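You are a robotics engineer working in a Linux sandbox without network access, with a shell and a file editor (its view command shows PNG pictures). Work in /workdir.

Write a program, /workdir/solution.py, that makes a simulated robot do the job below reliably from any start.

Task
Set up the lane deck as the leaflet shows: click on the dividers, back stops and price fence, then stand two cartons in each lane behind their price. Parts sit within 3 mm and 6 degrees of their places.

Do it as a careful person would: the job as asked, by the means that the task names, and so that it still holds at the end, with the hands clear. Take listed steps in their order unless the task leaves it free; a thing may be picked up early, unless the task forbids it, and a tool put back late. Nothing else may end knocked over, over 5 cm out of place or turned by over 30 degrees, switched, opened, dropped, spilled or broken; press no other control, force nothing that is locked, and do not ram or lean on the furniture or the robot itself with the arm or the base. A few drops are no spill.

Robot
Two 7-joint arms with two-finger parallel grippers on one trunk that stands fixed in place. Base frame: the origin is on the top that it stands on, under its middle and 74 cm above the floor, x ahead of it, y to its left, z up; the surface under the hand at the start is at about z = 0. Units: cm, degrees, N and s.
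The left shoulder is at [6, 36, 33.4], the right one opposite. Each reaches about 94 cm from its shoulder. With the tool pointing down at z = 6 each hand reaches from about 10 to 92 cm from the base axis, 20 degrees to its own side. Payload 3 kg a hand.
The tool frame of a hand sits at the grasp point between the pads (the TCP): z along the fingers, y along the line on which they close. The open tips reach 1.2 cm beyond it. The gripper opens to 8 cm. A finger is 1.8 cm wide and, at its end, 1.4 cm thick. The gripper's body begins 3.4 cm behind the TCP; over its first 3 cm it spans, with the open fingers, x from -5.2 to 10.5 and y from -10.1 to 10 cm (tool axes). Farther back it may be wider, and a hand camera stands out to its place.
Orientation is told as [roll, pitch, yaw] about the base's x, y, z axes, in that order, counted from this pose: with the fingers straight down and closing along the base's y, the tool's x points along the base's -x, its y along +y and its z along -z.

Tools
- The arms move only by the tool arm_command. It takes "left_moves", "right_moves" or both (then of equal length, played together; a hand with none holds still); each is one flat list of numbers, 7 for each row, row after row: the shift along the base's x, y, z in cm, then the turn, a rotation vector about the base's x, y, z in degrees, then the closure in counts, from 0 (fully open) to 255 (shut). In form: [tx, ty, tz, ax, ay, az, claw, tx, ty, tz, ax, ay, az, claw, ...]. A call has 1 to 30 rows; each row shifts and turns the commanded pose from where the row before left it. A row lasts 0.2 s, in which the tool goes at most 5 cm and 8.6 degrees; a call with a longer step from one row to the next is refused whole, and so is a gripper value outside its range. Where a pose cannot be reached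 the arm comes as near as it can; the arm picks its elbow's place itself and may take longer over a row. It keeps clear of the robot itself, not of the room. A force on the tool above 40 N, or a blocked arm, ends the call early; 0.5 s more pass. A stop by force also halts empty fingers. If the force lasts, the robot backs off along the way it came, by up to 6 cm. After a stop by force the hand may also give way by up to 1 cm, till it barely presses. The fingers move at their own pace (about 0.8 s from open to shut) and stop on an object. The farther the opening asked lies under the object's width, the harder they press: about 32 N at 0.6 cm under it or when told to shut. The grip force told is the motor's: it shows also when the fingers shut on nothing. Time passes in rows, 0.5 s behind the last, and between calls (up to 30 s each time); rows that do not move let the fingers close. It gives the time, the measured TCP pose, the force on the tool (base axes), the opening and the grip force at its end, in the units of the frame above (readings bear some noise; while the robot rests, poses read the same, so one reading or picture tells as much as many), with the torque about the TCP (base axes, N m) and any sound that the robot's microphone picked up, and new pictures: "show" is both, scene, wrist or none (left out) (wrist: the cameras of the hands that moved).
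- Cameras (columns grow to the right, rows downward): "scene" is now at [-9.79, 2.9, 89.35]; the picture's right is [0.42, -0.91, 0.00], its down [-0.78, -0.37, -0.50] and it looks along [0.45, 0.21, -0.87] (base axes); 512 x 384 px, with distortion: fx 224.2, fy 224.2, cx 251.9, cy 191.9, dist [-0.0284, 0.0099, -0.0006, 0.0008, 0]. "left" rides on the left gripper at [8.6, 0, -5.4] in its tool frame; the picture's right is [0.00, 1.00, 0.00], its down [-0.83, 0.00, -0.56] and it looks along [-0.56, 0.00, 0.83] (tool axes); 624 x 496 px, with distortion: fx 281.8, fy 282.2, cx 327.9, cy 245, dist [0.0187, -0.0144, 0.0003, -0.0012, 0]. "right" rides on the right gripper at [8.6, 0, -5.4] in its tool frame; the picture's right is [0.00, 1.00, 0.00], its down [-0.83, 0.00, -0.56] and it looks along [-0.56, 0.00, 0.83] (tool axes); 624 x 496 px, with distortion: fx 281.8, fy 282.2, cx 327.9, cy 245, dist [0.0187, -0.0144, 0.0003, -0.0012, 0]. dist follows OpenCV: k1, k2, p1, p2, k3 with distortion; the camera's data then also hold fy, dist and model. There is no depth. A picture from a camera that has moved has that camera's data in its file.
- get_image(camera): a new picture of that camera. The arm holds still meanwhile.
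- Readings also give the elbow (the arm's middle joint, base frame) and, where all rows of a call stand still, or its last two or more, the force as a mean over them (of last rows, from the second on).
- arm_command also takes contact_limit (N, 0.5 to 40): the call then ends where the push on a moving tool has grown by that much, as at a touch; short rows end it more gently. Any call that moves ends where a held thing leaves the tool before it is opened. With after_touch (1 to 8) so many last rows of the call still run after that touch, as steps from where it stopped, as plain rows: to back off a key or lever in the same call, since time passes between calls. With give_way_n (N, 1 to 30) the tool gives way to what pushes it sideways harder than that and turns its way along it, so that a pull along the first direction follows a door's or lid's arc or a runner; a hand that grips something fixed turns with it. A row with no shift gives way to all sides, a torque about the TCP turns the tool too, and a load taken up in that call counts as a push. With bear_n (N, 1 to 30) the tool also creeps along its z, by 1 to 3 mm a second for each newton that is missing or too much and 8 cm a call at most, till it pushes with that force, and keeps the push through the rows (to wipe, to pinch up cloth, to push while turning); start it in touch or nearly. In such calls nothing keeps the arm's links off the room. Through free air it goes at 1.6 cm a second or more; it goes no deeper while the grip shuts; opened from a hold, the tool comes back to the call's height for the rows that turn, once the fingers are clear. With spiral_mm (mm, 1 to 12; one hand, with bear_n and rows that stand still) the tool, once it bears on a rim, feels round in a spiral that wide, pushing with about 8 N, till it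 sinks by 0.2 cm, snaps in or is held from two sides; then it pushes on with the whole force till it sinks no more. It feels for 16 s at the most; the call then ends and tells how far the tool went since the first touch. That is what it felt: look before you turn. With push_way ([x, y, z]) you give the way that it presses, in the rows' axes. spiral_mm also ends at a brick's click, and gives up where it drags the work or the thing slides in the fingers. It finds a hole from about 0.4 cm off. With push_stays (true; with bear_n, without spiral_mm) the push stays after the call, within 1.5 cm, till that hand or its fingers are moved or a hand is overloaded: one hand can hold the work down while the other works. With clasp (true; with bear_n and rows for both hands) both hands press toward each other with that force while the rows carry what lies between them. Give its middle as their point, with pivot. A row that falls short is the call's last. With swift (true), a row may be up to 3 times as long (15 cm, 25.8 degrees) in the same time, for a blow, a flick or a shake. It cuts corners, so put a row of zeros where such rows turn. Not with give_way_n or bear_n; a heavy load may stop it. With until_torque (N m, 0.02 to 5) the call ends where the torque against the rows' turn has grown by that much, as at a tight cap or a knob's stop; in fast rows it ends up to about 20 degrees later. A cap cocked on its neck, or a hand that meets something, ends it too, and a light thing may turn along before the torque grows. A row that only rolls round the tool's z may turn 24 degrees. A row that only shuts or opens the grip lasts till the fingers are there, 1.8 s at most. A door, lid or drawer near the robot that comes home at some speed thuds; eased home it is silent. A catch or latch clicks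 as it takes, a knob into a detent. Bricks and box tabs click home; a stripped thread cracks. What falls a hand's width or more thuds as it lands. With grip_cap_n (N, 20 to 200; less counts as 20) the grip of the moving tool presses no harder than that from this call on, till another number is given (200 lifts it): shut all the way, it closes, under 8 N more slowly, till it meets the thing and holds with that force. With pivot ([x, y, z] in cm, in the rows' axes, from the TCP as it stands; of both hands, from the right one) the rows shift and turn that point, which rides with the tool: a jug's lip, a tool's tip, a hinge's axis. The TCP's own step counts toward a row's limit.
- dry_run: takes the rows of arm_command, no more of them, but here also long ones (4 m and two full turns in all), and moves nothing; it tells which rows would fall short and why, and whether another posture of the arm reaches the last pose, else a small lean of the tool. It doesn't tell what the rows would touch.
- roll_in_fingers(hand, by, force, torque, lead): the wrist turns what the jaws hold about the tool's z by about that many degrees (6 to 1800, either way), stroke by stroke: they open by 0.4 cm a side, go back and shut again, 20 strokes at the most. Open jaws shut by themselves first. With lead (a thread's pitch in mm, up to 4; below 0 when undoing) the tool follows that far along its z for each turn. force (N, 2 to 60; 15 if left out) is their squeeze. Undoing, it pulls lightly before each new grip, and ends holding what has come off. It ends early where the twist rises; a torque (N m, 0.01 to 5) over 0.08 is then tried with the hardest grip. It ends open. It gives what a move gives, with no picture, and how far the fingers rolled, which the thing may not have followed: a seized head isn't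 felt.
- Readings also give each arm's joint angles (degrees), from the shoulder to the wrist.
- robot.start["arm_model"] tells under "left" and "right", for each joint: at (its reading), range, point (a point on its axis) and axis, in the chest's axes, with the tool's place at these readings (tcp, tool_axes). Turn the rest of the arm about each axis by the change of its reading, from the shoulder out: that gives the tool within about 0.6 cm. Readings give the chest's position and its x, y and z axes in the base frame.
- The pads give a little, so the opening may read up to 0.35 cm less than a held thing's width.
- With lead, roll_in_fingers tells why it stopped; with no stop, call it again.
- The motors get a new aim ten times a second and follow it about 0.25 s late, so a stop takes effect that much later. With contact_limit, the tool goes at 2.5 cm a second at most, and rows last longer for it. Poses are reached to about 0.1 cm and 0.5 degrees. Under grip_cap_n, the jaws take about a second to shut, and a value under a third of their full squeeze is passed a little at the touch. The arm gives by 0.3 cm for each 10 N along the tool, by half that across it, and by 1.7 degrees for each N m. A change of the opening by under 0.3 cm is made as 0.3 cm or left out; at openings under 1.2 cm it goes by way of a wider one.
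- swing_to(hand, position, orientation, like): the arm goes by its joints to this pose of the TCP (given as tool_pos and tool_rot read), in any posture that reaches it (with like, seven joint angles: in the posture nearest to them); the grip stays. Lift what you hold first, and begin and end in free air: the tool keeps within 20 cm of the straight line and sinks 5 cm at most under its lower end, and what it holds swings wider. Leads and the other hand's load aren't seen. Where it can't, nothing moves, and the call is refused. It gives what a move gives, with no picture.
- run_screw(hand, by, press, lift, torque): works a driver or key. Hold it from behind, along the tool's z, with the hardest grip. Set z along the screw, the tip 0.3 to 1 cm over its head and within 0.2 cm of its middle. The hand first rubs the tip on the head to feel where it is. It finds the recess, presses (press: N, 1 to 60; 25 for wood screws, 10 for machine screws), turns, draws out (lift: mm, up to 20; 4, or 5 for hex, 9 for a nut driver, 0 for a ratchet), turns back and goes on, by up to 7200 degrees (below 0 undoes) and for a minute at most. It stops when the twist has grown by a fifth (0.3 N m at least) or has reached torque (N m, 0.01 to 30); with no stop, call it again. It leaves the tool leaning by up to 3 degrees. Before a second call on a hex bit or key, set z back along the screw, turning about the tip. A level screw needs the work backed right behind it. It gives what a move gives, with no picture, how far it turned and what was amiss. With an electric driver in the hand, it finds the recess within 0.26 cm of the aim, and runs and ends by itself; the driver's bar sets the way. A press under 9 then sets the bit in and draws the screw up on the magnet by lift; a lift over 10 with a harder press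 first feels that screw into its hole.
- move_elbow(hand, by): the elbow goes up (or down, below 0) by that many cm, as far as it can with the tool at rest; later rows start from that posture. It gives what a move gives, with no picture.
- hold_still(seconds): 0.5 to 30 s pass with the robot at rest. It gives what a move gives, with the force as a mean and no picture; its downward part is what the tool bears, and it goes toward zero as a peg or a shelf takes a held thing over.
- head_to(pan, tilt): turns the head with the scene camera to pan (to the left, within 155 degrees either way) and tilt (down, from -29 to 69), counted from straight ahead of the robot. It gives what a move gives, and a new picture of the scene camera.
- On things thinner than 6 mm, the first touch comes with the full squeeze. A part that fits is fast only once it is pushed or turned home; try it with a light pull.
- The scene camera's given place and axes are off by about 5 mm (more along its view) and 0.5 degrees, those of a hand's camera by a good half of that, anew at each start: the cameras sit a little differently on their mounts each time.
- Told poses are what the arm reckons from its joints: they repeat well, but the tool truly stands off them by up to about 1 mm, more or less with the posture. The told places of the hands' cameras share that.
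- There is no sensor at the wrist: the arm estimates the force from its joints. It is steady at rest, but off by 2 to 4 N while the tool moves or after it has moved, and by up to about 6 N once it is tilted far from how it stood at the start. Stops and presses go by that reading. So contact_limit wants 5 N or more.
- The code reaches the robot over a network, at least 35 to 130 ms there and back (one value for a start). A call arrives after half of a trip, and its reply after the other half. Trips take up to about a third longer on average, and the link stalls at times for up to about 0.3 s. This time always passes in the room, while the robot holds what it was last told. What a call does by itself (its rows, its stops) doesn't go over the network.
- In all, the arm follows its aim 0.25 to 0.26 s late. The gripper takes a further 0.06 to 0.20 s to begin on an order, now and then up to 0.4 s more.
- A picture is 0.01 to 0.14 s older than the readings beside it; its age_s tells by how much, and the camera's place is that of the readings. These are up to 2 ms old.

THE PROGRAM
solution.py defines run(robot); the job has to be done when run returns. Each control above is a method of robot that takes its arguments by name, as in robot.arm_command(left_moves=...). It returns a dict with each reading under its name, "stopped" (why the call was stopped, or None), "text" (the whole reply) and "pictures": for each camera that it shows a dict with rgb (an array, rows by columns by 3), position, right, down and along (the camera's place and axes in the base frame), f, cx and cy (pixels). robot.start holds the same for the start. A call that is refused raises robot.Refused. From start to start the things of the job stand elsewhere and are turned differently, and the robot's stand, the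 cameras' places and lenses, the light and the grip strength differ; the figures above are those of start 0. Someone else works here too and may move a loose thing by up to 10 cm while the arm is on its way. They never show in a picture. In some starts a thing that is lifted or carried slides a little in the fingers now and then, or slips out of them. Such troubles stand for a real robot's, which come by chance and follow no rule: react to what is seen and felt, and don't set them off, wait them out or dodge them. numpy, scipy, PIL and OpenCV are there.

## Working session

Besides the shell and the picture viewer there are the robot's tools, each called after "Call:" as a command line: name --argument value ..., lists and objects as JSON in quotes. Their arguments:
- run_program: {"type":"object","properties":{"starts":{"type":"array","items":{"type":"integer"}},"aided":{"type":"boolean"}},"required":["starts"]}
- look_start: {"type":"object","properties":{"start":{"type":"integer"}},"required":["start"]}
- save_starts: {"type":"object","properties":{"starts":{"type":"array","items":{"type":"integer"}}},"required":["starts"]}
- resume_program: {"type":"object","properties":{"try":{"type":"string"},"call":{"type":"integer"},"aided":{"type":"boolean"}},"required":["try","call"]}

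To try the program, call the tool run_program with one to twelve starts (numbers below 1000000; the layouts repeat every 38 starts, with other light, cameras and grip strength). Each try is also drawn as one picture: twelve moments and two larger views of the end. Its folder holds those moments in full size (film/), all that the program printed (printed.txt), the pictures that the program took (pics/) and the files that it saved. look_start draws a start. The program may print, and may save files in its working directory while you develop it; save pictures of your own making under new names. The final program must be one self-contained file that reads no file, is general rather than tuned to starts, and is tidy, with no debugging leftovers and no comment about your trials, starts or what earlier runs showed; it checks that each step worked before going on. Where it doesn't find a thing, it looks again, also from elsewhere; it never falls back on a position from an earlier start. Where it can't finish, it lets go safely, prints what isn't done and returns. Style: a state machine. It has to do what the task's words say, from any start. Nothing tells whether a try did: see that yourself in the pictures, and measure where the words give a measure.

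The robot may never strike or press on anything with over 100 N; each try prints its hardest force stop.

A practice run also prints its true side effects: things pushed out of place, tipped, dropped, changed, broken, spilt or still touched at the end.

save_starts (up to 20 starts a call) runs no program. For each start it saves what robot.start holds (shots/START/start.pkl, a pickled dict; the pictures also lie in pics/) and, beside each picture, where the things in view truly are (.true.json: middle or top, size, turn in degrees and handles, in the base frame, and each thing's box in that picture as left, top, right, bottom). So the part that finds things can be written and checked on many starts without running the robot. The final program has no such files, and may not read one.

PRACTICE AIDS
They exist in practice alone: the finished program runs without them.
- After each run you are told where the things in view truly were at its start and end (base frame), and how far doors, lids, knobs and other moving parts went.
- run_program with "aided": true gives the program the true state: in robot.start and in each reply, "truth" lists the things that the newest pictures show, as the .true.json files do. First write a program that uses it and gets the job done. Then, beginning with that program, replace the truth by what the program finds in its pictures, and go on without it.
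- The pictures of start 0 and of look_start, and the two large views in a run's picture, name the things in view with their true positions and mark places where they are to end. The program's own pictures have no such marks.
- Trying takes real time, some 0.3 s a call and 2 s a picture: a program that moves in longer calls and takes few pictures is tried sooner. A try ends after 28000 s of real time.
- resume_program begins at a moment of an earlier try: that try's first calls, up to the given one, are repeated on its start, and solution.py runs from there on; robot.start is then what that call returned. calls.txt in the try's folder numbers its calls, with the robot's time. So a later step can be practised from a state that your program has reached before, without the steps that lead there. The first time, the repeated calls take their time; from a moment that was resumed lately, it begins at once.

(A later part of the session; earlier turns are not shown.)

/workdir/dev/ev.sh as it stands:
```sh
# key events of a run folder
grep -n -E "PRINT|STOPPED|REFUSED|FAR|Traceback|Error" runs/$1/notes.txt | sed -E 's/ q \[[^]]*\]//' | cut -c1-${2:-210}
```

```bash
cd /workdir; cat src/d_arm.py src/c_shapes.py
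```

```text
# ---------------------------------------------------------------------------------------- the arms

TOOL_DOWN = np.diag([-1.0, 1.0, -1.0, 1.0])
CAMERA_ON_TOOL = pose((8.6, 0, -5.4), unit(np.array([[0, 1, 0], [-0.83, 0, -0.56], [-0.56, 0, 0.83]])).T)
FULL_OPENING = 8.0
HAND_BODY = np.array([
    box(-2.1, 2.1, -10.4, 10.4, -10.3, -3.3),       # palm
    box(-5.4, 3.3, -2.0, 2.0, -10.3, -4.2),         # block beside the palm
    box(7.3, 11.5, -2.4, 2.4, -8.5, -4.4),          # camera
    box(2.0, 8.0, -1.2, 1.2, -10.3, -6.0),          # its stalk
    box(-5.5, 5.5, -5.5, 5.5, -29.0, -10.3)])       # flange and wrist


def finger_boxes(opening):
    half = opening / 2
    return np.array([box(-wide, wide, side * (half + inner), side * (half + outer), *span)
                     for side in (1, -1)
                     for wide, inner, outer, span in ((0.9, 0.0, 1.45, (0.0, 1.25)), (1.0, 0.0, 1.85, (-1.0, 0.0)),
                                                      (1.1, 0.1, 2.6, (-3.4, -1.0)))])


def hand_boxes(opening):
    return np.concatenate([finger_boxes(opening), HAND_BODY])


def tool_pose(position, roll_pitch_yaw):
    return pose(position, Rotation.from_euler('xyz', roll_pitch_yaw, degrees=True).as_matrix()) @ TOOL_DOWN


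def yaw_and_lean(tools):
    """Splits tool orientations into a turn about the vertical and a lean (rotation vector) before it."""
    quaternion = Rotation.from_matrix((tools @ TOOL_DOWN)[..., :3, :3]).as_quat()
    yaw = 2 * np.degrees(np.arctan2(quaternion[..., 2], quaternion[..., 3]))
    upright = Rotation.from_rotvec(np.multiply.outer(yaw, (0, 0, 1)), degrees=True)
    return yaw, (upright.inv() * Rotation.from_quat(quaternion)).as_rotvec(degrees=True)


class Chain:
    """The kinematics of one arm."""

    def __init__(self, model, start):
        chest = pose(start['chest position'], np.array(start['chest axes']).T)
        self.zero, self.limits = np.array(model['at']), np.array(model['range'])
        self.points = moved(chest, model['point'])
        self.axes = unit(np.array(model['axis']) @ chest[:3, :3].T)
        self.tool = chest @ pose(model['tcp'], np.array(model['tool_axes']).T)
        self.shoulder = self.points[0]
        self.sense = np.sign(self.axes[0, 2])

    def forward(self, joints):
        """The tool's pose and the joints' points and axes, for rows of joint angles."""
        angles = np.radians(joints - self.zero)[..., None, None]
        turn, place = np.eye(3), np.zeros((len(joints), 3))
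        points, axes = [], []
        for index, (point, axis) in enumerate(zip(self.points, self.axes)):
            cross = np.cross(np.eye(3), axis)
            points.append(place + turn @ point)
            turn = turn @ (np.eye(3) + np.sin(angles[:, index]) * cross + (1 - np.cos(angles[:, index])) * (cross @ cross))
            place = points[-1] - turn @ point
            axes.append(turn @ axis)
        frames = np.tile(np.eye(4), (len(joints), 1, 1))
        frames[:, :3, :3], frames[:, :3, 3] = turn, place
        return frames @ self.tool, np.stack(points, 1), np.stack(axes, 1)

    def bearing(self, tools):
        """The direction from the shoulder to the wrist."""
        wrist = tools[..., :3, 3] - 20 * tools[..., :3, 2] - self.shoulder
        return np.degrees(np.arctan2(wrist[..., 1], wrist[..., 0]))

    def solve(self, tools, seeds=None):
        """Joint angles with the elbow up for these poses, and the strain of each (inf: out of reach)."""
        tools = np.asarray(tools)
        low, high = self.limits[:, 0] + 4, self.limits[:, 1] - 4
        if seeds is None:
            bearing = self.bearing(tools)
            seeds = np.tile([0.0, 15, 0, 120, 0, 45, 0], (len(tools), 1))
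            seeds[:, 0] = self.sense * bearing
            seeds[:, 6] = wrap(self.sense * (bearing - yaw_and_lean(tools)[0]), self.limits[6].mean())
        joints = np.clip(seeds, low, high)
        for iteration in range(36):
            reached, points, axes = self.forward(joints)
            turn = Rotation.from_matrix(tools[:, :3, :3] @ reached[:, :3, :3].transpose(0, 2, 1)).as_rotvec()
            error = np.c_[tools[:, :3, 3] - reached[:, :3, 3], 20 * turn]
            jacobian = np.concatenate([np.cross(axes, reached[:, None, :3, 3] - points), 20 * axes], 2)
            jacobian = np.radians(jacobian.transpose(0, 2, 1))
            pull = 0.5 * (np.clip(joints, low + 6, high - 6) - joints)
            pull[:, 2] -= 0.08 * joints[:, 2]
            pull *= iteration < 30
            rest = error[..., None] - jacobian @ pull[..., None]
            gram = jacobian @ jacobian.transpose(0, 2, 1) + 3e-4 * np.eye(6)
            step = pull + (jacobian.transpose(0, 2, 1) @ np.linalg.solve(gram, rest))[..., 0]
            joints = np.clip(joints + step / np.maximum(1, np.abs(step).max(1, keepdims=True) / 15), low, high)
        margin = np.minimum(joints - low, high - joints)
        margin[:, 3] = np.minimum(2 * margin[:, 3], joints[:, 3] - 35)
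        drop = np.maximum(0, self.shoulder[2] + 12 - points[:, 3, 2])
        strain = (np.maximum(0, 1 - margin / 20) ** 2).sum(1) * 3 + (joints[:, 2] / 45) ** 2 + (drop / 8) ** 2
        return joints, np.where((np.linalg.norm(error, axis=1) < 0.05) & (margin[:, 3] >= 0), strain, np.inf)

    def link_boxes(self, joints):
        """Boxes round the upper arm, the forearm and the wrist."""
        _, points, axes = self.forward(joints)
        wrist_end = points[:, 6] + axes[:, 6] * ((points[:, 5] - points[:, 6]) * axes[:, 6]).sum(1, keepdims=True)
        links = ((points[:, 1], points[:, 3], axes[:, 3], 8.0), (points[:, 3], points[:, 4], axes[:, 3], 8.5),
                 (points[:, 5], wrist_end, axes[:, 5], 6.0))
        boxes = np.tile(np.eye(4), (len(joints), len(links), 1, 1))
        for index, (first, second, across, radius) in enumerate(links):
            along = unit(second - first)
            columns = ((second - first) / 2 + 5.5 * along, radius * across, radius * np.cross(along, across))
            boxes[:, index, :3] = np.stack(columns + ((first + second) / 2,), axis=2)
        return boxes

    def sweep(self, first, second, first_joints, second_joints, pace=3.8):
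        """Poses from one to the other, round the shoulder and the way that the wrist can turn."""
        ends = np.array([first, second])
        yaw, lean = yaw_and_lean(ends)
        yaw = wrap(yaw, self.bearing(ends) - self.sense * np.array([first_joints[6], second_joints[6]]))
        way = np.linspace(*ends[:, :3, 3], 400) - self.shoulder
        radius = np.hypot(way[:, :1], way[:, 1:2])
        way[:, :2] *= np.maximum(1, np.linspace(*np.minimum(radius[[0, -1]], 38), 400) / radius)
        gone = np.r_[0, np.cumsum(np.linalg.norm(np.diff(way, axis=0), axis=1) + 1e-9)]
        turns = np.c_[yaw, lean]
        count = math.ceil(max(gone[-1] / pace, np.linalg.norm(turns[1] - turns[0]) / 7.5, 1))
        places = np.transpose([np.interp(np.linspace(0, gone[-1], count + 1), gone, column) for column in way.T])
        return [shift(*self.shoulder + place) @ spin(z=turn[0]) @ spin(*turn[1:]) @ TOOL_DOWN
                for place, turn in zip(places, np.linspace(*turns, count + 1))][1:]


def raised(frame, height):
    return shift(z=height) @ frame


def line(first, second, pace=3.8):
    """Poses on the straight way from one to the other, one for each row."""
    step = step_between(first, second)
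    length, angle = apart(first, second)
    count = math.ceil(max(length / pace, angle / (2 * pace)) - 1e-3)
    return [pose(first[:3, 3] + share * step[:3], (spin(*share * step[3:]) @ first)[:3, :3])
            for share in np.linspace(0, 1, count + 1)[1:]]


class Arm:
    """One arm with its gripper and its camera."""

    def __init__(self, robot, name, readings):
        self.robot, self.name, self.readings = robot, name, readings
        self.chain = Chain(robot.start['arm_model'][name], robot.start)
        self.side = np.sign(self.chain.shoulder[1])
        self.rest = tool_pose(self.chain.shoulder + (6, 54 * self.side, 6), (0, 0, 70 * self.side))
        self.ready = tool_pose(self.chain.shoulder + (42, -8 * self.side, 10), (0, 0, 0))
        self.aim, self.claw, self.halted = self.tool, 0, False
        self.mount, self.table = np.eye(4), None
        self.partner, self.waiting = None, False

    def read(self, what):
        return np.array(self.readings[f'{self.name}_{what}'], float)

    @property
    def tool(self):
        return tool_pose(self.read('tool_pos'), self.read('tool_rot'))

    @property
    def joints(self):
        return self.read('joint angles')

    @property
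    def opening(self):
        return float(self.read('gripper_width'))

    @property
    def parked(self):
        return apart(self.tool, self.rest)[0] < 5

    def boxes(self):
        return np.concatenate([self.tool @ hand_boxes(self.opening), self.chain.link_boxes(self.joints[None])[0]])

    @property
    def keep_out(self):
        """The room that the other arm takes up: its shoulder or, while it waits in a handover, all of it."""
        shoulder = shift(*self.partner.chain.shoulder[:2]) @ box(-12, 12, -11, 11, 0, 70)
        return [shoulder, *(self.partner.boxes() if self.partner.waiting else ())]

    @property
    def drift(self):
        """How far the joints stand off the posture with the elbow over the hand."""
        joints, strain = self.chain.solve([self.tool])
        return self.joints - joints[0] if np.isfinite(strain[0]) else np.zeros(7)

    def rows(self, path):
        return [value for a, b in zip([self.aim, *path], path) for value in (*step_between(a, b).tolist(), self.claw)]

    def send(self, path, **options):
        """Sends one row for each pose; true if a snap is heard."""
        reply = self.robot.arm_command(**{f'{self.name}_moves': self.rows(path)}, **options)
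        self.readings.update(reply)
        fell_short = 'out of reach' in reply['text'] and np.greater(apart(self.tool, path[-1]), (0.3, 2)).any()
        self.halted = bool(reply['stopped']) or fell_short
        self.aim = self.tool if self.halted else path[-1]
        return 'snap' in str(reply.get('heard'))

    def follow(self, path, **options):
        """Goes along the poses through free air; false if the arm was halted on the way."""
        for at in range(0, len(path), 30):
            self.send(path[at:at + 30], **options)
            if self.halted:
                return False
            # What the arm stands off its aim is made up for in the next rows; small misses would only make it hunt.
            distance, angle = apart(self.aim, self.tool)
            if distance < 0.5 and angle < 1.0 or at + 30 >= len(path):
                self.aim = pose((self.tool if distance > 0.07 else self.aim)[:3, 3], (self.tool if angle > 0.55 else self.aim)[:3, :3])
        return True

    def go(self, target, pace=3.8, **options):
        return self.follow(line(self.aim, target, pace), **options)

    def can_follow(self, path):
        corners = np.unique(np.linspace(0, len(path) - 1, 30).round().astype(int))
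        try:
            reply = self.robot.dry_run(**{f'{self.name}_moves': self.rows([path[at] for at in corners])})
        except self.robot.Refused:
            return False
        return 'every row is in reach' in reply['text']

    def set_opening(self, opening):
        """Sets the opening that the fingers go to with the next rows."""
        self.claw = int(np.clip(round(255 * (1 - opening / FULL_OPENING)), 0, 255))

    def move_fingers(self, opening):
        self.set_opening(opening)
        self.send([self.aim])

    def press(self):
        """From a light touch, pushes down harder and harder; true once a snap is heard."""
        for depth in (0.8, 0.16, 0.16, 0.16):
            heard = self.send(line(self.aim, raised(self.aim, -depth), 0.16))
            if heard or self.halted or self.read('ft_force')[2] > 24:
                break
        self.ease()
        return heard

    def feel_round(self):
        """Bears down in a spiral till the load sinks in; true if a snap is heard."""
        heard = self.send([self.aim] * 3, bear_n=20, spiral_mm=4, push_way=[0, 0, -1])
        self.aim = self.tool
        self.ease()
        return heard

    def ease(self):
        """Takes the downward push off the tool."""
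        self.send([raised(self.aim, self.tool[2, 3] - self.aim[2, 3])])

    def raise_elbow(self):
        """Brings the elbow back over the hand, with the tool at rest."""
        sag = self.chain.forward(self.joints[None] - self.drift)[1][0, 3, 2] - self.read('elbow')[2]
        if sag > 2:
            self.readings.update(self.robot.move_elbow(hand=self.name, by=sag))

    def untwist(self):
        """Swings the joints to their plain posture; this takes free air all round the hand."""
        if np.abs(self.drift).max() > 15:
            try:
                self.readings.update(self.robot.swing_to(
                    hand=self.name, position=self.read('tool_pos').tolist(), orientation=self.read('tool_rot').tolist(),
                    like=(self.joints - self.drift).tolist()))
                self.aim = self.tool
            except self.robot.Refused:
                print(f'the {self.name} arm keeps its posture')

    def picture(self, deck):
        picture = self.robot.get_image(camera=self.name)['pictures'][self.name]
        view = View(picture, self.mount, self.tool @ hand_boxes(self.opening)[:7])
        if self.table is not None:
            classify(view, self.table, deck)
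        return view


# ---------------------------------------------------------------------------------------- the parts

def prism(outline, half_width):
    """The corners of a body with this outline in x and z."""
    return np.array([(x, y, z) for x, z in outline for y in (-half_width, half_width)], float)


def block(x0, x1, half_width, top):
    return prism([(x0, 0), (x1, 0), (x1, top), (x0, top)], half_width)


class Shape:
    """A body made of convex pieces, with points spread over its faces and along its edges."""

    def __init__(self, *pieces):
        self.pieces, self.corners = pieces, np.concatenate(pieces)
        self.boxes = np.array([box(*np.c_[piece.min(0), piece.max(0)].ravel()) for piece in pieces])
        self.middle = (self.corners.min(0) + self.corners.max(0)) / 2
        self.radius = np.linalg.norm(self.corners - self.middle, axis=1).max()
        self.planes = [np.unique(ConvexHull(piece).equations.round(6), axis=0) for piece in pieces]
        edges, faces = [], []
        for piece, planes in zip(pieces, self.planes):
            on_plane = np.abs(planes[:, :3] @ piece.T + planes[:, 3:]) < 1e-4
            for a, b in itertools.combinations(range(len(planes)), 2):
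                ends = piece[on_plane[a] & on_plane[b]]
                if len(ends) == 2 and planes[a, :3] @ planes[b, :3] < 0.8:
                    count = min(math.ceil(np.linalg.norm(ends[1] - ends[0]) / 0.3), 50)
                    edges += [(point, unit(ends[1] - ends[0]), planes[a, :3], planes[b, :3])
                              for point in np.linspace(*ends, 2 * count + 1)[1::2]]
            for plane, corners in zip(planes, on_plane):
                faces += [(point, plane[:3]) for point in self.spread(piece[corners], plane[:3])]
        edges, faces = np.array(edges), np.array(faces)
        covered = [self.depth(edges[:, 0] + 0.02 * (edges[:, 2 + side] - edges[:, 3 - side] * lean)) > 0
                   for side in (0, 1) for lean in (-1, 1)]
        self.edges = edges[~(covered[0] | covered[1] | covered[3])]
        self.faces = faces[self.depth(faces[:, 0] + 0.02 * faces[:, 1]) < 0]

    @staticmethod
    def spread(corners, normal, pitch=0.55):
        across = unit(np.cross(normal, np.eye(3)[np.abs(normal).argmin()]))
        axes = np.array([across, np.cross(normal, across)])
        flat = (corners - corners[0]) @ axes.T
        steps = [np.linspace(low, high, 2 * max(1, round((high - low) / pitch)) + 1)[1::2]
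                 for low, high in zip(flat.min(0), flat.max(0))]
        points = grid(*steps, [0]).reshape(-1, 3)[:, :2]
        sides = ConvexHull(flat).equations
        return corners[0] + points[(points @ sides[:, :2].T + sides[:, 2]).max(1) < 0] @ axes

    def depth(self, points):
        """How far inside the body the points lie; below zero outside it."""
        return np.max([-(points @ planes[:, :3].T + planes[:, 3]).max(-1) for planes in self.planes], axis=0)

    def hit(self, frame, eye, rays):
        """At what multiple of each ray from the eye the body in this pose is met (inf: never)."""
        eye, rays = (eye - frame[:3, 3]) @ frame[:3, :3], rays @ frame[:3, :3]
        nearest = np.full(rays.shape[:-1], np.inf)
        for planes in self.planes:
            slope = rays @ planes[:, :3].T + 1e-12
            cross = -(planes[:, :3] @ eye + planes[:, 3]) / slope
            enter, leave = np.where(slope < 0, cross, 0).max(-1), np.where(slope > 0, cross, np.inf).min(-1)
            nearest = np.where(enter < leave, np.minimum(nearest, enter), nearest)
        return nearest


def rounded_blade(half_length, top, radius):
    arc = [(half_length - radius + radius * math.cos(angle), top - radius + radius * math.sin(angle))
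           for angle in np.radians([0, 30, 60, 90])]
    return [(side * x, z) for x, z in [(half_length, FOOT), *arc] for side in (1, -1)]


FOOT, CARTON_WIDTH = 0.85, 5.5
DIVIDER_SHAPE = Shape(block(-6.2, 6.2, 0.8, FOOT), prism(rounded_blade(6.0, 4.0, 0.8), 0.15))
STOP_SHAPE = Shape(block(-1.3, -0.9, 2.1, 5.6), block(-0.9, 1.3, 2.1, FOOT),
                   prism([(-0.9, FOOT), (1.1, FOOT), (-0.9, 3.5)], 0.175))
FENCE_SHAPE = Shape(block(-0.8, -0.5, 16.3, 3.4), block(-0.5, 0.8, 16.3, FOOT))
CARTON_SHAPES = [Shape(block(-depth / 2, depth / 2, CARTON_WIDTH / 2, height)) for _, depth, height in LANES]
```

Call:
run_program --starts '[7,5,10,0]' --aided true

```text
start 7: the program ran to its end; ended at 875 s after 537 calls; force stops 0; side effects: none; picture: runs/019_start7/film.png
truly, at the start (base frame, cm): rose soap carton middle [44.7, -31.1, 4.3], turned -98.0 degrees; rose soap carton middle [41.0, -44.1, 4.3], turned -83.0 degrees; air freshener carton middle [16.3, -24.1, 3.9], turned -129.0 degrees; air freshener carton middle [29.1, -31.3, 3.9], turned -55.0 degrees; flush block carton middle [52.1, -28.4, 3.5], turned -108.0 degrees; flush block carton middle [48.1, -39.1, 3.5], turned -105.0 degrees; moth ball carton middle [36.3, -27.4, 3.7], turned -88.0 degrees; moth ball carton middle [33.7, -41.1, 3.7], turned -109.0 degrees; lane divider middle [27.1, 38.8, 2.0], turned -71.0 degrees; lane divider middle [29.5, 31.3, 2.0], turned -95.0 degrees; lane divider middle [32.3, 26.5, 2.0], turned -94.0 degrees; lane divider middle [23.0, 21.4, 2.0], turned -91.0 degrees; lane divider middle [29.4, 17.2, 2.0], turned -91.0 degrees; back stop middle [41.4, 34.1, 2.8], turned -64.0 degrees; back stop middle [40.0, 20.2, 2.8], turned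 -86.0 degrees; back stop middle [57.2, 33.2, 2.8], turned -86.0 degrees
truly, at the end (base frame, cm): rose soap carton middle [44.6, -30.9, 4.3], turned -99.0 degrees; rose soap carton middle [41.0, -44.1, 4.3], turned -83.0 degrees; air freshener carton middle [16.3, -24.1, 3.9], turned -129.0 degrees; air freshener carton middle [32.0, -0.1, 5.3], turned -90.0 degrees; flush block carton middle [32.4, -7.9, 4.9], turned -90.0 degrees; flush block carton middle [48.1, -39.1, 3.5], turned -105.0 degrees; moth ball carton middle [31.8, -15.5, 5.1], turned -90.0 degrees; moth ball carton middle [33.7, -41.1, 3.7], turned -109.0 degrees; lane divider middle [33.4, 11.4, 3.4], turned -90.0 degrees; lane divider middle [33.4, 3.7, 3.4], turned -89.0 degrees; lane divider middle [33.4, -11.7, 3.4], turned 90.0 degrees; lane divider middle [33.4, -4.0, 3.4], turned -90.0 degrees; lane divider middle [33.4, -19.4, 3.4], turned 90.0 degrees; back stop middle [34.3, 7.5, 4.2], turned -90.0 degrees; back stop middle [34.7, -15.6, 4.2], turned -90.0 degrees; back stop middle [35.9, -7.8, 4.2], turned -90.0 degrees
r carton: the hand did not get there | air freshener carton: its way is barred | the air freshener carton met something | air freshener carton: it slipped from the fingers | air freshener carton: it slipped from the fingers | rose soap carton: it slipped from the fingers | CRASH lopes, misses, weights, scales))
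    ^^^^^^^^^^^^^^^^^^^^^^^^^^^^^^^
ValueError: need at least one array to concatenate
 cpu 114

start 5: the program ran to its end; ended at 663 s after 441 calls; force stops 0; side effects: none; picture: runs/019_start5/film.png
truly, at the start (base frame, cm): rose soap carton middle [42.5, -2.0, 4.3], turned -82.0 degrees; rose soap carton middle [44.0, -14.5, 4.3], turned -73.0 degrees; air freshener carton middle [19.3, 7.9, 3.9], turned -95.0 degrees; air freshener carton middle [21.1, -14.0, 3.9], turned -111.0 degrees; flush block carton middle [49.1, 4.6, 3.5], turned -56.0 degrees; flush block carton middle [54.1, -8.3, 3.5], turned -101.0 degrees; moth ball carton middle [32.4, -6.1, 3.7], turned -80.0 degrees; moth ball carton middle [35.5, -15.6, 3.7], turned -95.0 degrees; lane divider middle [22.6, 64.9, 2.0], turned -83.0 degrees; lane divider middle [29.8, 58.7, 2.0], turned -91.0 degrees; lane divider middle [32.0, 55.0, 2.0], turned -93.0 degrees; lane divider middle [32.0, 47.9, 2.0], turned -87.0 degrees; lane divider middle [26.5, 43.2, 2.0], turned -93.0 degrees; back stop middle [42.2, 60.6, 2.8], turned -97.0 degrees; back stop middle [45.6, 45.6, 2.8], turned -97.0 degrees; back stop middle [47.8, 58.6, 2.8], turned -123.0 degrees
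truly, at the end (base frame, cm): rose soap carton middle [31.4, 32.7, 5.7], turned -90.0 degrees; rose soap carton middle [28.1, 32.6, 5.7], turned -90.0 degrees; air freshener carton middle [31.9, 24.9, 5.3], turned 90.0 degrees; air freshener carton middle [21.1, -14.0, 3.9], turned -111.0 degrees; flush block carton middle [32.5, 17.2, 4.9], turned -90.0 degrees; flush block carton middle [28.7, 17.2, 4.9], turned -90.0 degrees; moth ball carton middle [31.7, 9.5, 5.1], turned 90.0 degrees; moth ball carton middle [28.3, 9.6, 5.1], turned -90.0 degrees; lane divider middle [33.4, 13.3, 3.4], turned -90.0 degrees; lane divider middle [33.4, 28.7, 3.4], turned -90.0 degrees; lane divider middle [33.4, 21.0, 3.4], turned -90.0 degrees; lane divider middle [33.4, 5.6, 3.4], turned -90.0 degrees; lane divider middle [33.4, 36.4, 3.4], turned -90.0 degrees; back stop middle [35.1, 24.9, 4.2], turned -90.0 degrees; back stop middle [34.7, 9.5, 4.2], turned -90.0 degrees; back stop middle [34.3, 32.6, 4.2], turned -90.0 degrees
no way to set the front air freshener carton | not done: front air freshener carton cpu 98

start 10: the program ran to its end; ended at 854 s after 518 calls; force stops 0; side effects: none; picture: runs/019_start10/film.png
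truly, at the start (base frame, cm): rose soap carton middle [43.0, -20.0, 4.3], turned -85.0 degrees; rose soap carton middle [34.5, -32.9, 4.3], turned -120.0 degrees; air freshener carton middle [16.7, -10.5, 3.9], turned -120.0 degrees; air freshener carton middle [29.9, -21.2, 3.9], turned -120.0 degrees; flush block carton middle [46.0, -8.1, 3.5], turned -107.0 degrees; flush block carton middle [61.1, -25.8, 3.5], turned -51.0 degrees; moth ball carton middle [36.5, -18.8, 3.7], turned -103.0 degrees; moth ball carton middle [20.3, -26.1, 3.7], turned 82.0 degrees; lane divider middle [34.6, 46.8, 2.0], turned -90.0 degrees; lane divider middle [29.3, 41.8, 2.0], turned -97.0 degrees; lane divider middle [30.8, 37.2, 2.0], turned -92.0 degrees; lane divider middle [34.2, 32.2, 2.0], turned -100.0 degrees; lane divider middle [31.5, 27.1, 2.0], turned -89.0 degrees; back stop middle [44.3, 43.3, 2.8], turned -110.0 degrees; back stop middle [44.7, 36.1, 2.8], turned -114.0 degrees; back stop middle [57.9, 38.0, 2.8], turned -70.0 degrees
truly, at the end (base frame, cm): rose soap carton middle [43.0, -20.0, 4.3], turned -85.0 degrees; rose soap carton middle [34.5, -32.9, 4.3], turned -120.0 degrees; air freshener carton middle [16.7, -10.5, 3.9], turned -120.0 degrees; air freshener carton middle [29.9, -21.2, 3.9], turned -120.0 degrees; flush block carton middle [46.0, -8.1, 3.5], turned -107.0 degrees; flush block carton middle [61.1, -25.8, 3.5], turned -51.0 degrees; moth ball carton middle [36.5, -18.8, 3.7], turned -103.0 degrees; moth ball carton middle [20.3, -26.1, 3.7], turned 82.0 degrees; lane divider middle [33.4, 6.0, 3.4], turned -90.0 degrees; lane divider middle [33.4, 13.7, 3.4], turned -90.0 degrees; lane divider middle [33.4, 21.4, 3.4],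 turned 90.0 degrees; lane divider middle [33.4, -1.7, 3.4], turned -90.0 degrees; lane divider middle [33.4, -9.4, 3.4], turned -90.0 degrees; back stop middle [34.7, -5.5, 4.2], turned -90.0 degrees; back stop middle [34.3, 17.6, 4.2], turned -91.0 degrees; back stop middle [35.9, 2.2, 4.2], turned -90.0 degrees
 get it | back stop: it was put down where it hung | a back stop is no longer where it was | back stop: it is not where it was seen | no way to set the back stop 2 | not done: back stop 2, price fence, rear flush block carton, rear moth ball carton, rear air freshener carton, rear rose soap carton, front flush block carton, front moth ball carton, front air freshener carton, front rose soap carton cpu 118

start 0: the program ran to its end; ended at 1218 s after 758 calls; force stops 0; side effects: none; picture: runs/019_start0/film.png
truly, at the start (base frame, cm): rose soap carton middle [41.0, -5.6, 4.3], turned -78.0 degrees; rose soap carton middle [31.3, -19.8, 4.3], turned -89.0 degrees; air freshener carton middle [28.4, -6.6, 3.9], turned -98.0 degrees; air freshener carton middle [21.5, -3.4, 3.9], turned -84.0 degrees; flush block carton middle [50.9, -6.1, 3.5], turned -66.0 degrees; flush block carton middle [58.2, -13.3, 3.5], turned -104.0 degrees; moth ball carton middle [35.6, -3.6, 3.7], turned -92.0 degrees; moth ball carton middle [35.3, -11.4, 3.7], turned -81.0 degrees; lane divider middle [21.9, 63.4, 2.0], turned -77.0 degrees; lane divider middle [26.0, 57.8, 2.0], turned -81.0 degrees; lane divider middle [28.5, 52.0, 2.0], turned -83.0 degrees; lane divider middle [30.7, 47.2, 2.0], turned -93.0 degrees; lane divider middle [25.3, 42.6, 2.0], turned -85.0 degrees; back stop middle [37.3, 57.6, 2.8], turned -73.0 degrees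; back stop middle [43.5, 48.4, 1.3], turned 141.0 degrees; back stop middle [59.2, 56.8, 2.8], turned -73.0 degrees
truly, at the end (base frame, cm): rose soap carton middle [31.3, 32.6, 5.7], turned -90.0 degrees; rose soap carton middle [28.2, 32.5, 5.7], turned -90.0 degrees; air freshener carton middle [32.0, 24.7, 5.3], turned -90.0 degrees; air freshener carton middle [28.5, 24.7, 5.3], turned -90.0 degrees; flush block carton middle [28.8, 17.1, 4.9], turned -90.0 degrees; flush block carton middle [32.6, 17.1, 4.9], turned 90.0 degrees; moth ball carton middle [28.4, 9.4, 5.1], turned -90.0 degrees; moth ball carton middle [31.8, 9.4, 5.1], turned -90.0 degrees; lane divider middle [33.4, 36.4, 3.4], turned 90.0 degrees; lane divider middle [33.4, 5.6, 3.4], turned -89.0 degrees; lane divider middle [33.4, 13.3, 3.4], turned -90.0 degrees; lane divider middle [33.4, 21.0, 3.4], turned -90.0 degrees; lane divider middle [33.4, 28.7, 3.4], turned -90.0 degrees; back stop middle [34.7, 9.5, 4.2], turned -90.0 degrees; back stop middle [34.3, 32.6, 4.2], turned -91.0 degrees; back stop middle [35.9, 17.2, 4.2], turned -90.0 degrees
divider: it slipped from the fingers | the price fence did not click | price fence: it slipped from the fingers | price fence: it slipped from the fingers | flush block carton: it is not where it was seen | the air freshener carton met something | no way to set the rear air freshener carton | not done: rear air freshener carton cpu 159
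```

```bash
cd /workdir; for s in 7 5 10 0; do echo == $s; sh dev/ev.sh 019_start$s 230; done
```

```text
== 7
120:  #109 arm_c right rows=3 t=184.8 [33.28, -11.65, 4.46] [-0.1, -1.8, -179.9] F [-1.8, -0.1, 1.1] w 0.25 e 60.81 HEARD snap STOPPED stopped in row 3 (right hand): it sank and bears again, or is held from two sides; the commande
153:  #128 arm_c right rows=3 t=224.8 [33.35, -3.93, 4.46] [-0.3, -16.6, 179.8] F [-1.2, -0.8, 1.0] w 0.25 e 60.31 HEARD snap STOPPED stopped in row 3 (right hand): it sank and bears again, or is held from two sides; the commanded
184:  #144 arm_c right rows=3 t=251.7 [33.42, 3.78, 4.44] [-0.6, 0.2, -179.4] F [-3.2, 1.1, 0.3] w 0.25 e 58.81 HEARD snap STOPPED stopped in row 3 (right hand): it sank and bears again, or is held from two sides; the commanded po
267:    TRUTH aim back stop off(tool) [ 0.15 -0.06  0.44] tilt 0 yaw -90.0 mine -89.8 FAR
272:  #190 arm_c left rows=3 t=324.9 [33.63, -15.73, 6.92] [0.3, 1.7, -89.8] F [0.7, 1.2, 3.0] w 0.32 e 55.31 HEARD snap STOPPED stopped in row 3 (left hand): it sank and bears again, or is held from two sides; the commanded pose 
283:    TRUTH approach back stop off(tool) [6.3  6.25 0.04] tilt 0 yaw -86.0 mine -105.3 FAR
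292:    TRUTH grip back stop off(tool) [6.4  6.2  0.04] tilt 0 yaw -86.0 mine -105.4 FAR
297:    TRUTH aim back stop off(tool) [-7.74 -1.17  2.33] tilt 0 yaw -90.0 mine -90.0 FAR
359:  #240 arm_c left rows=3 t=402.8 [33.21, 7.41, 6.44] [0.5, 15.4, -89.6] F [1.7, -1.1, 1.0] w 0.36 e 62.11 HEARD snap STOPPED stopped in row 3 (left hand): it sank and bears again, or is held from two sides; the commanded pose 
408:PRINT the fence had to be drawn from the leaflet
460:  #300 arm_c right rows=3 t=489.4 [25.15, -2.3, 5.0] [-0.4, 17.5, 90.1] F [-0.4, -0.8, 2.1] w 0.25 e 60.7 HEARD snap STOPPED stopped in row 3 (right hand): it sank and bears again, or is held from two sides; the commanded pose
512:    TRUTH aim flush block carton off(tool) [-0.27  0.12  0.05] tilt 0 yaw -90.0 mine 90.1 FAR
544:  #341 arm_c left rows=10 t=552.7 [36.23, -27.45, 14.44] [0.3, 0.3, -177.9] F [-0.3, 0.1, -0.4] w 1.62 e 52.22 STOPPED stopped in row 4 (left hand): the held thing left the tool; the commanded pose is now the measured one
549:PRINT moth ball carton: it slipped from the fingers
620:  #386 arm_c left rows=5 t=625.9 [29.47, -29.52, 12.72] [-0.5, -0.2, -148.8] F [0.7, 0.2, -0.8] w 6.77 e 51.8 STOPPED stopped in row 5 (left hand): the arm was blocked (arm near the other arm); the commanded pose is now the me
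622:PRINT air freshener carton: the hand did not get there
679:PRINT air freshener carton: its way is barred
715:    TRUTH aim air freshener carton off(tool) [0.07 0.06 0.44] tilt 1 yaw -90.0 mine -90.0 FAR
720:  #441 arm_c left rows=5 t=723.1 [31.77, -0.19, 9.58] [-0.4, 2.2, -179.6] F [-0.3, -0.8, 0.1] w 5.33 e 62.89 STOPPED stopped in row 4 (left hand): the force on the tool changed by as much as was asked; the commanded pose now l
723:PRINT the air freshener carton met something
726:  #444 arm_c left rows=14 t=729.3 [48.23, -10.04, 9.22] [-0.1, 1.9, -179.6] F [-0.4, 0.2, -0.7] w 2.52 e 55.38 STOPPED stopped in row 14 (left hand): the held thing left the tool; the commanded pose is now the measured one
731:PRINT air freshener carton: it slipped from the fingers
776:  #472 arm_c left rows=14 t=774.7 [43.72, -7.48, 17.52] [-0.1, 0.2, -179.7] F [0.9, -1.2, -0.8] w 0.0 e 61.3 STOPPED stopped in row 8 (left hand): the held thing left the tool; the commanded pose is now the measured one
781:PRINT air freshener carton: it slipped from the fingers
855:  #515 arm_c left rows=26 t=841.6 [44.56, -30.95, 16.29] [0.0, 0.3, 171.6] F [0.5, -0.4, -0.5] w 0.0 e 45.7 STOPPED stopped in row 5 (left hand): the held thing left the tool; the commanded pose is now the measured one
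860:PRINT rose soap carton: it slipped from the fingers
893:Traceback (most recent call last):
916:ValueError: need at least one array to concatenate
== 5
177:  #138 arm_c left rows=3 t=210.6 [33.37, 28.73, 4.53] [0.5, 15.4, 0.1] F [-1.3, -0.1, 2.3] w 0.25 e 63.7 HEARD snap STOPPED stopped in row 3 (left hand): it sank and bears again, or is held from two sides; the commanded pose i
205:  #154 arm_c left rows=3 t=227.5 [33.39, 36.41, 4.51] [0.4, 30.0, 0.2] F [-0.9, -0.3, 0.7] w 0.25 e 62.68 HEARD snap STOPPED stopped in row 3 (left hand): it sank and bears again, or is held from two sides; the commanded pose 
286:    TRUTH aim back stop off(tool) [-8.08 -1.25  0.26] tilt 0 yaw -90.0 mine -90.0 FAR
405:  #263 arm_c right rows=3 t=384.3 [25.1, 22.6, 4.89] [0.3, -15.1, 89.8] F [-0.6, -2.1, 1.8] w 0.23 e 51.61 STOPPED stopped in row 3 (right hand): it sank and bears again, or is held from two sides; the commanded pose is now th
474:  #303 arm_c left rows=5 t=437.2 [32.51, 17.19, 7.72] [0.0, 14.8, -0.1] F [-1.8, -0.4, 1.7] w 5.47 e 64.5 STOPPED stopped in row 5 (left hand): the force on the tool changed by as much as was asked; the commanded pose now lies
505:  #318 arm_c left rows=5 t=464.0 [31.67, 9.53, 8.63] [-0.3, 0.3, 0.1] F [-0.5, 0.0, 1.1] w 5.46 e 64.31 STOPPED stopped in row 5 (left hand): the force on the tool changed by as much as was asked; the commanded pose now lies o
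709:PRINT no way to set the front air freshener carton
712:PRINT not done: front air freshener carton
== 10
141:  #118 arm_c right rows=15 t=180.2 [32.3, 19.31, 5.97] [0.2, 15.1, -0.5] F [1.5, -0.9, -0.9] w 0.0 e 50.81 STOPPED stopped in row 10 (right hand): the held thing left the tool; the commanded pose is now the measured one
146:PRINT divider: it slipped from the fingers
203:  #152 arm_c left rows=3 t=239.2 [33.31, 6.07, 4.47] [-0.3, 15.0, -0.5] F [0.8, 2.0, 1.0] w 0.27 e 59.49 HEARD snap STOPPED stopped in row 3 (left hand): it sank and bears again, or is held from two sides; the commanded pose i
246:    TRUTH approach divider off(tool) [ 0.06 -0.03 -0.03] tilt 102 yaw 97.0 mine -82.8 FAR
254:    TRUTH grip divider off(tool) [-0.11 -0.17 -0.  ] tilt 102 yaw 96.0 mine -82.9 FAR
259:    TRUTH aim divider off(tool) [-0.05 -0.09  0.01] tilt 27 yaw 117.0 mine 122.8 FAR
290:    TRUTH approach divider off(tool) [-0.54 -0.21 -0.15] tilt 0 yaw -180.0 mine 179.9 FAR
357:  #238 arm_c left rows=25 t=372.5 [43.41, 32.81, 11.96] [-0.4, 0.4, -112.0] F [1.7, 1.9, -1.2] w 0.0 e 65.3 STOPPED stopped in row 6 (left hand): the held thing left the tool; the commanded pose is now the measured one
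362:PRINT back stop: it slipped from the fingers
459:    TRUTH approach back stop off(tool) [-1.54 10.97  1.14] tilt 90 yaw -120.0 mine -100.4 FAR
467:    TRUTH grip back stop off(tool) [-1.57 11.02  1.15] tilt 90 yaw -120.0 mine -99.8 FAR
472:    TRUTH aim back stop off(tool) [ 6.69 -0.88  4.17] tilt 0 yaw -90.0 mine -90.2 FAR
487:    TRUTH approach back stop off(tool) [-0.16  0.12 -0.09] tilt 90 yaw -120.0 mine 60.4 FAR
494:    TRUTH grip back stop off(tool) [ 0.01 -0.02  0.  ] tilt 90 yaw -121.0 mine 67.2 FAR
499:    TRUTH aim back stop off(tool) [-1.53  0.09  1.78] tilt 39 yaw 91.0 mine 90.2 FAR
511:PRINT back stop: the other hand did not get it
513:  #330 arm_c left rows=30 t=518.4 [42.32, 12.07, 12.22] [-179.5, 79.0, 0.8] F [1.5, 0.9, -5.2] w 4.08 e 55.7 STOPPED stopped in row 14 (left hand): the force on the tool changed by as much as was asked; the commanded pose now 
517:PRINT back stop: it was put down where it hung
540:PRINT a back stop is no longer where it was
557:    TRUTH approach back stop off(tool) [-4.41 -6.89  1.17] tilt 0 yaw -90.0 mine 177.4 FAR
558:PRINT back stop: it is not where it was seen
678:    TRUTH approach back stop off(tool) [ 0.03  0.01 -0.16] tilt 112 yaw 179.0 mine 38.7 FAR
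687:    TRUTH grip back stop off(tool) [ 0.07  0.1  -0.2 ] tilt 113 yaw 179.0 mine 38.9 FAR
693:    TRUTH aim back stop off(tool) [0.27 0.07 0.02] tilt 72 yaw 161.0 mine -149.4 FAR
712:    TRUTH aim back stop off(tool) [-0.31  0.12  0.06] tilt 0 yaw -90.0 mine -90.4 FAR
745:  #495 arm_c right rows=5 t=817.7 [34.39, 35.91, 5.04] [-0.1, 0.2, 89.7] F [0.0, 0.0, 1.2] w 0.35 e 39.08 STOPPED stopped in row 5 (right hand): the force on the tool changed by as much as was asked; the commanded pose now lie
780:PRINT no way to set the back stop 2
784:PRINT not done: back stop 2, price fence, rear flush block carton, rear moth ball carton, rear air freshener carton, rear rose soap carton, front flush block carton, front moth ball carton, front air freshener carton, front ro
== 0
76:  #85 arm_c left rows=30 t=137.0 [26.25, 61.19, 10.58] [0.0, 15.5, 12.7] F [-1.1, 0.7, -2.5] w 0.0 e 65.39 STOPPED stopped in row 7 (left hand): the held thing left the tool; the commanded pose is now the measured one
81:PRINT divider: it slipped from the fingers
240:    TRUTH approach divider off(tool) [-0.05 -0.72  0.38] tilt 102 yaw 109.0 mine -71.8 FAR
248:    TRUTH grip divider off(tool) [-0.53  0.21  0.12] tilt 90 yaw -71.0 mine -71.6 FAR
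254:    TRUTH aim divider off(tool) [-0.56  0.08  0.3 ] tilt 49 yaw -4.0 mine 4.4 FAR
274:    TRUTH aim divider off(tool) [-0.49  0.03  0.26] tilt 0 yaw 90.0 mine 90.1 FAR
279:  #200 arm_c right rows=6 t=326.0 [49.4, -21.01, 3.22] [0.0, -15.2, 180.0] F [2.2, 0.6, 2.3] w 0.26 e 56.61 STOPPED stopped in row 6 (right hand): the force on the tool changed by as much as was asked; the commanded pose now l
289:    TRUTH approach divider off(tool) [-0.58 -0.02  0.15] tilt 0 yaw 90.0 mine 90.1 FAR
418:    TRUTH approach back stop off(tool) [  8.28 -12.96  -0.75] tilt 90 yaw 141.0 mine -62.5 FAR
426:    TRUTH grip back stop off(tool) [  8.44 -12.9   -0.79] tilt 90 yaw 141.0 mine -62.6 FAR
431:    TRUTH aim back stop off(tool) [-13.21  -4.77   6.98] tilt 90 yaw 141.0 mine -89.9 FAR
436:  #287 arm_c left rows=5 t=462.4 [47.18, 63.09, 5.04] [0.3, -15.1, -89.8] F [-2.9, -2.6, -0.3] w 0.36 e 58.4 STOPPED stopped in row 5 (left hand): the force on the tool changed by as much as was asked; the commanded pose now l
459:    TRUTH aim back stop off(tool) [-7.89  1.05  0.22] tilt 0 yaw -90.0 mine -89.8 FAR
474:    TRUTH approach back stop off(tool) [-0.11 -0.11 -0.  ] tilt 90 yaw 141.0 mine -65.6 FAR
481:    TRUTH grip back stop off(tool) [-0.18  0.13 -0.  ] tilt 90 yaw 141.0 mine -49.8 FAR
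489:    TRUTH aim back stop off(tool) [0.09 0.08 0.01] tilt 26 yaw 0.0 mine -0.1 FAR
513:  #338 arm_c right rows=6 t=556.8 [44.57, -20.23, 5.32] [-0.7, 0.2, 44.7] F [-0.2, -0.9, 1.7] w 0.32 e 61.2 STOPPED stopped in row 6 (right hand): the force on the tool changed by as much as was asked; the commanded pose now l
607:  #391 arm_c left rows=5 t=649.9 [47.56, 28.64, 2.99] [-0.1, 0.2, 90.4] F [-2.0, 0.3, -0.5] w 0.26 e 60.01 STOPPED stopped in row 5 (left hand): the force on the tool changed by as much as was asked; the commanded pose now lie
654:PRINT the price fence did not click
686:  #453 arm_c right rows=17 t=742.1 [47.45, 19.4, 10.39] [-0.1, -0.1, 89.9] F [-0.1, 1.1, -1.5] w 0.0 e 50.48 STOPPED stopped in row 5 (right hand): the held thing left the tool; the commanded pose is now the measured one
691:PRINT price fence: it slipped from the fingers
737:  #485 arm_c right rows=17 t=792.6 [47.53, 18.86, 11.31] [0.0, 0.1, 91.3] F [0.8, -0.3, -1.9] w 0.0 e 52.5 STOPPED stopped in row 5 (right hand): the held thing left the tool; the commanded pose is now the measured one
742:PRINT price fence: it slipped from the fingers
841:    TRUTH approach flush block carton off(tool) [ 6.35 -3.65  1.67] tilt 0 yaw -64.0 mine -66.5 FAR
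842:PRINT flush block carton: it is not where it was seen
927:  #591 arm_c left rows=5 t=972.2 [31.6, 9.46, 8.71] [0.6, -0.1, -89.2] F [-1.0, 0.7, 0.0] w 2.98 e 64.4 STOPPED stopped in row 5 (left hand): the force on the tool changed by as much as was asked; the commanded pose now lies o
957:    TRUTH aim air freshener carton off(tool) [-0.08 -0.09  0.41] tilt 1 yaw -90.0 mine 90.2 FAR
962:  #611 arm_c right rows=5 t=1013.5 [31.91, 24.73, 9.29] [0.0, 0.1, 0.4] F [1.8, -0.8, 2.6] w 5.34 e 52.4 STOPPED stopped in row 5 (right hand): the force on the tool changed by as much as was asked; the commanded pose now lies
1073:  #673 arm_c right rows=5 t=1074.9 [28.56, 17.09, 7.08] [0.1, -0.3, -0.1] F [0.9, 0.3, -0.5] w 5.47 e 56.2 STOPPED stopped in row 5 (right hand): the force on the tool changed by as much as was asked; the commanded pose now l
1129:  #704 arm_c right rows=5 t=1120.5 [28.37, 24.88, 9.89] [-0.2, -0.1, -179.5] F [3.4, 0.5, 1.4] w 5.36 e 54.0 STOPPED stopped in row 3 (right hand): the force on the tool changed by as much as was asked; the commanded pose now
1132:PRINT the air freshener carton met something
1190:    TRUTH aim rose soap carton off(tool) [0.07 0.02 0.36] tilt 0 yaw -90.0 mine -90.0 FAR
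1195:  #741 arm_c right rows=5 t=1185.7 [28.14, 32.45, 10.07] [-0.2, -15.0, -179.7] F [0.2, 1.5, 1.7] w 5.47 e 45.91 STOPPED stopped in row 5 (right hand): the force on the tool changed by as much as was asked; the commanded pose 
1229:PRINT no way to set the rear air freshener carton
1232:PRINT not done: rear air freshener carton
```

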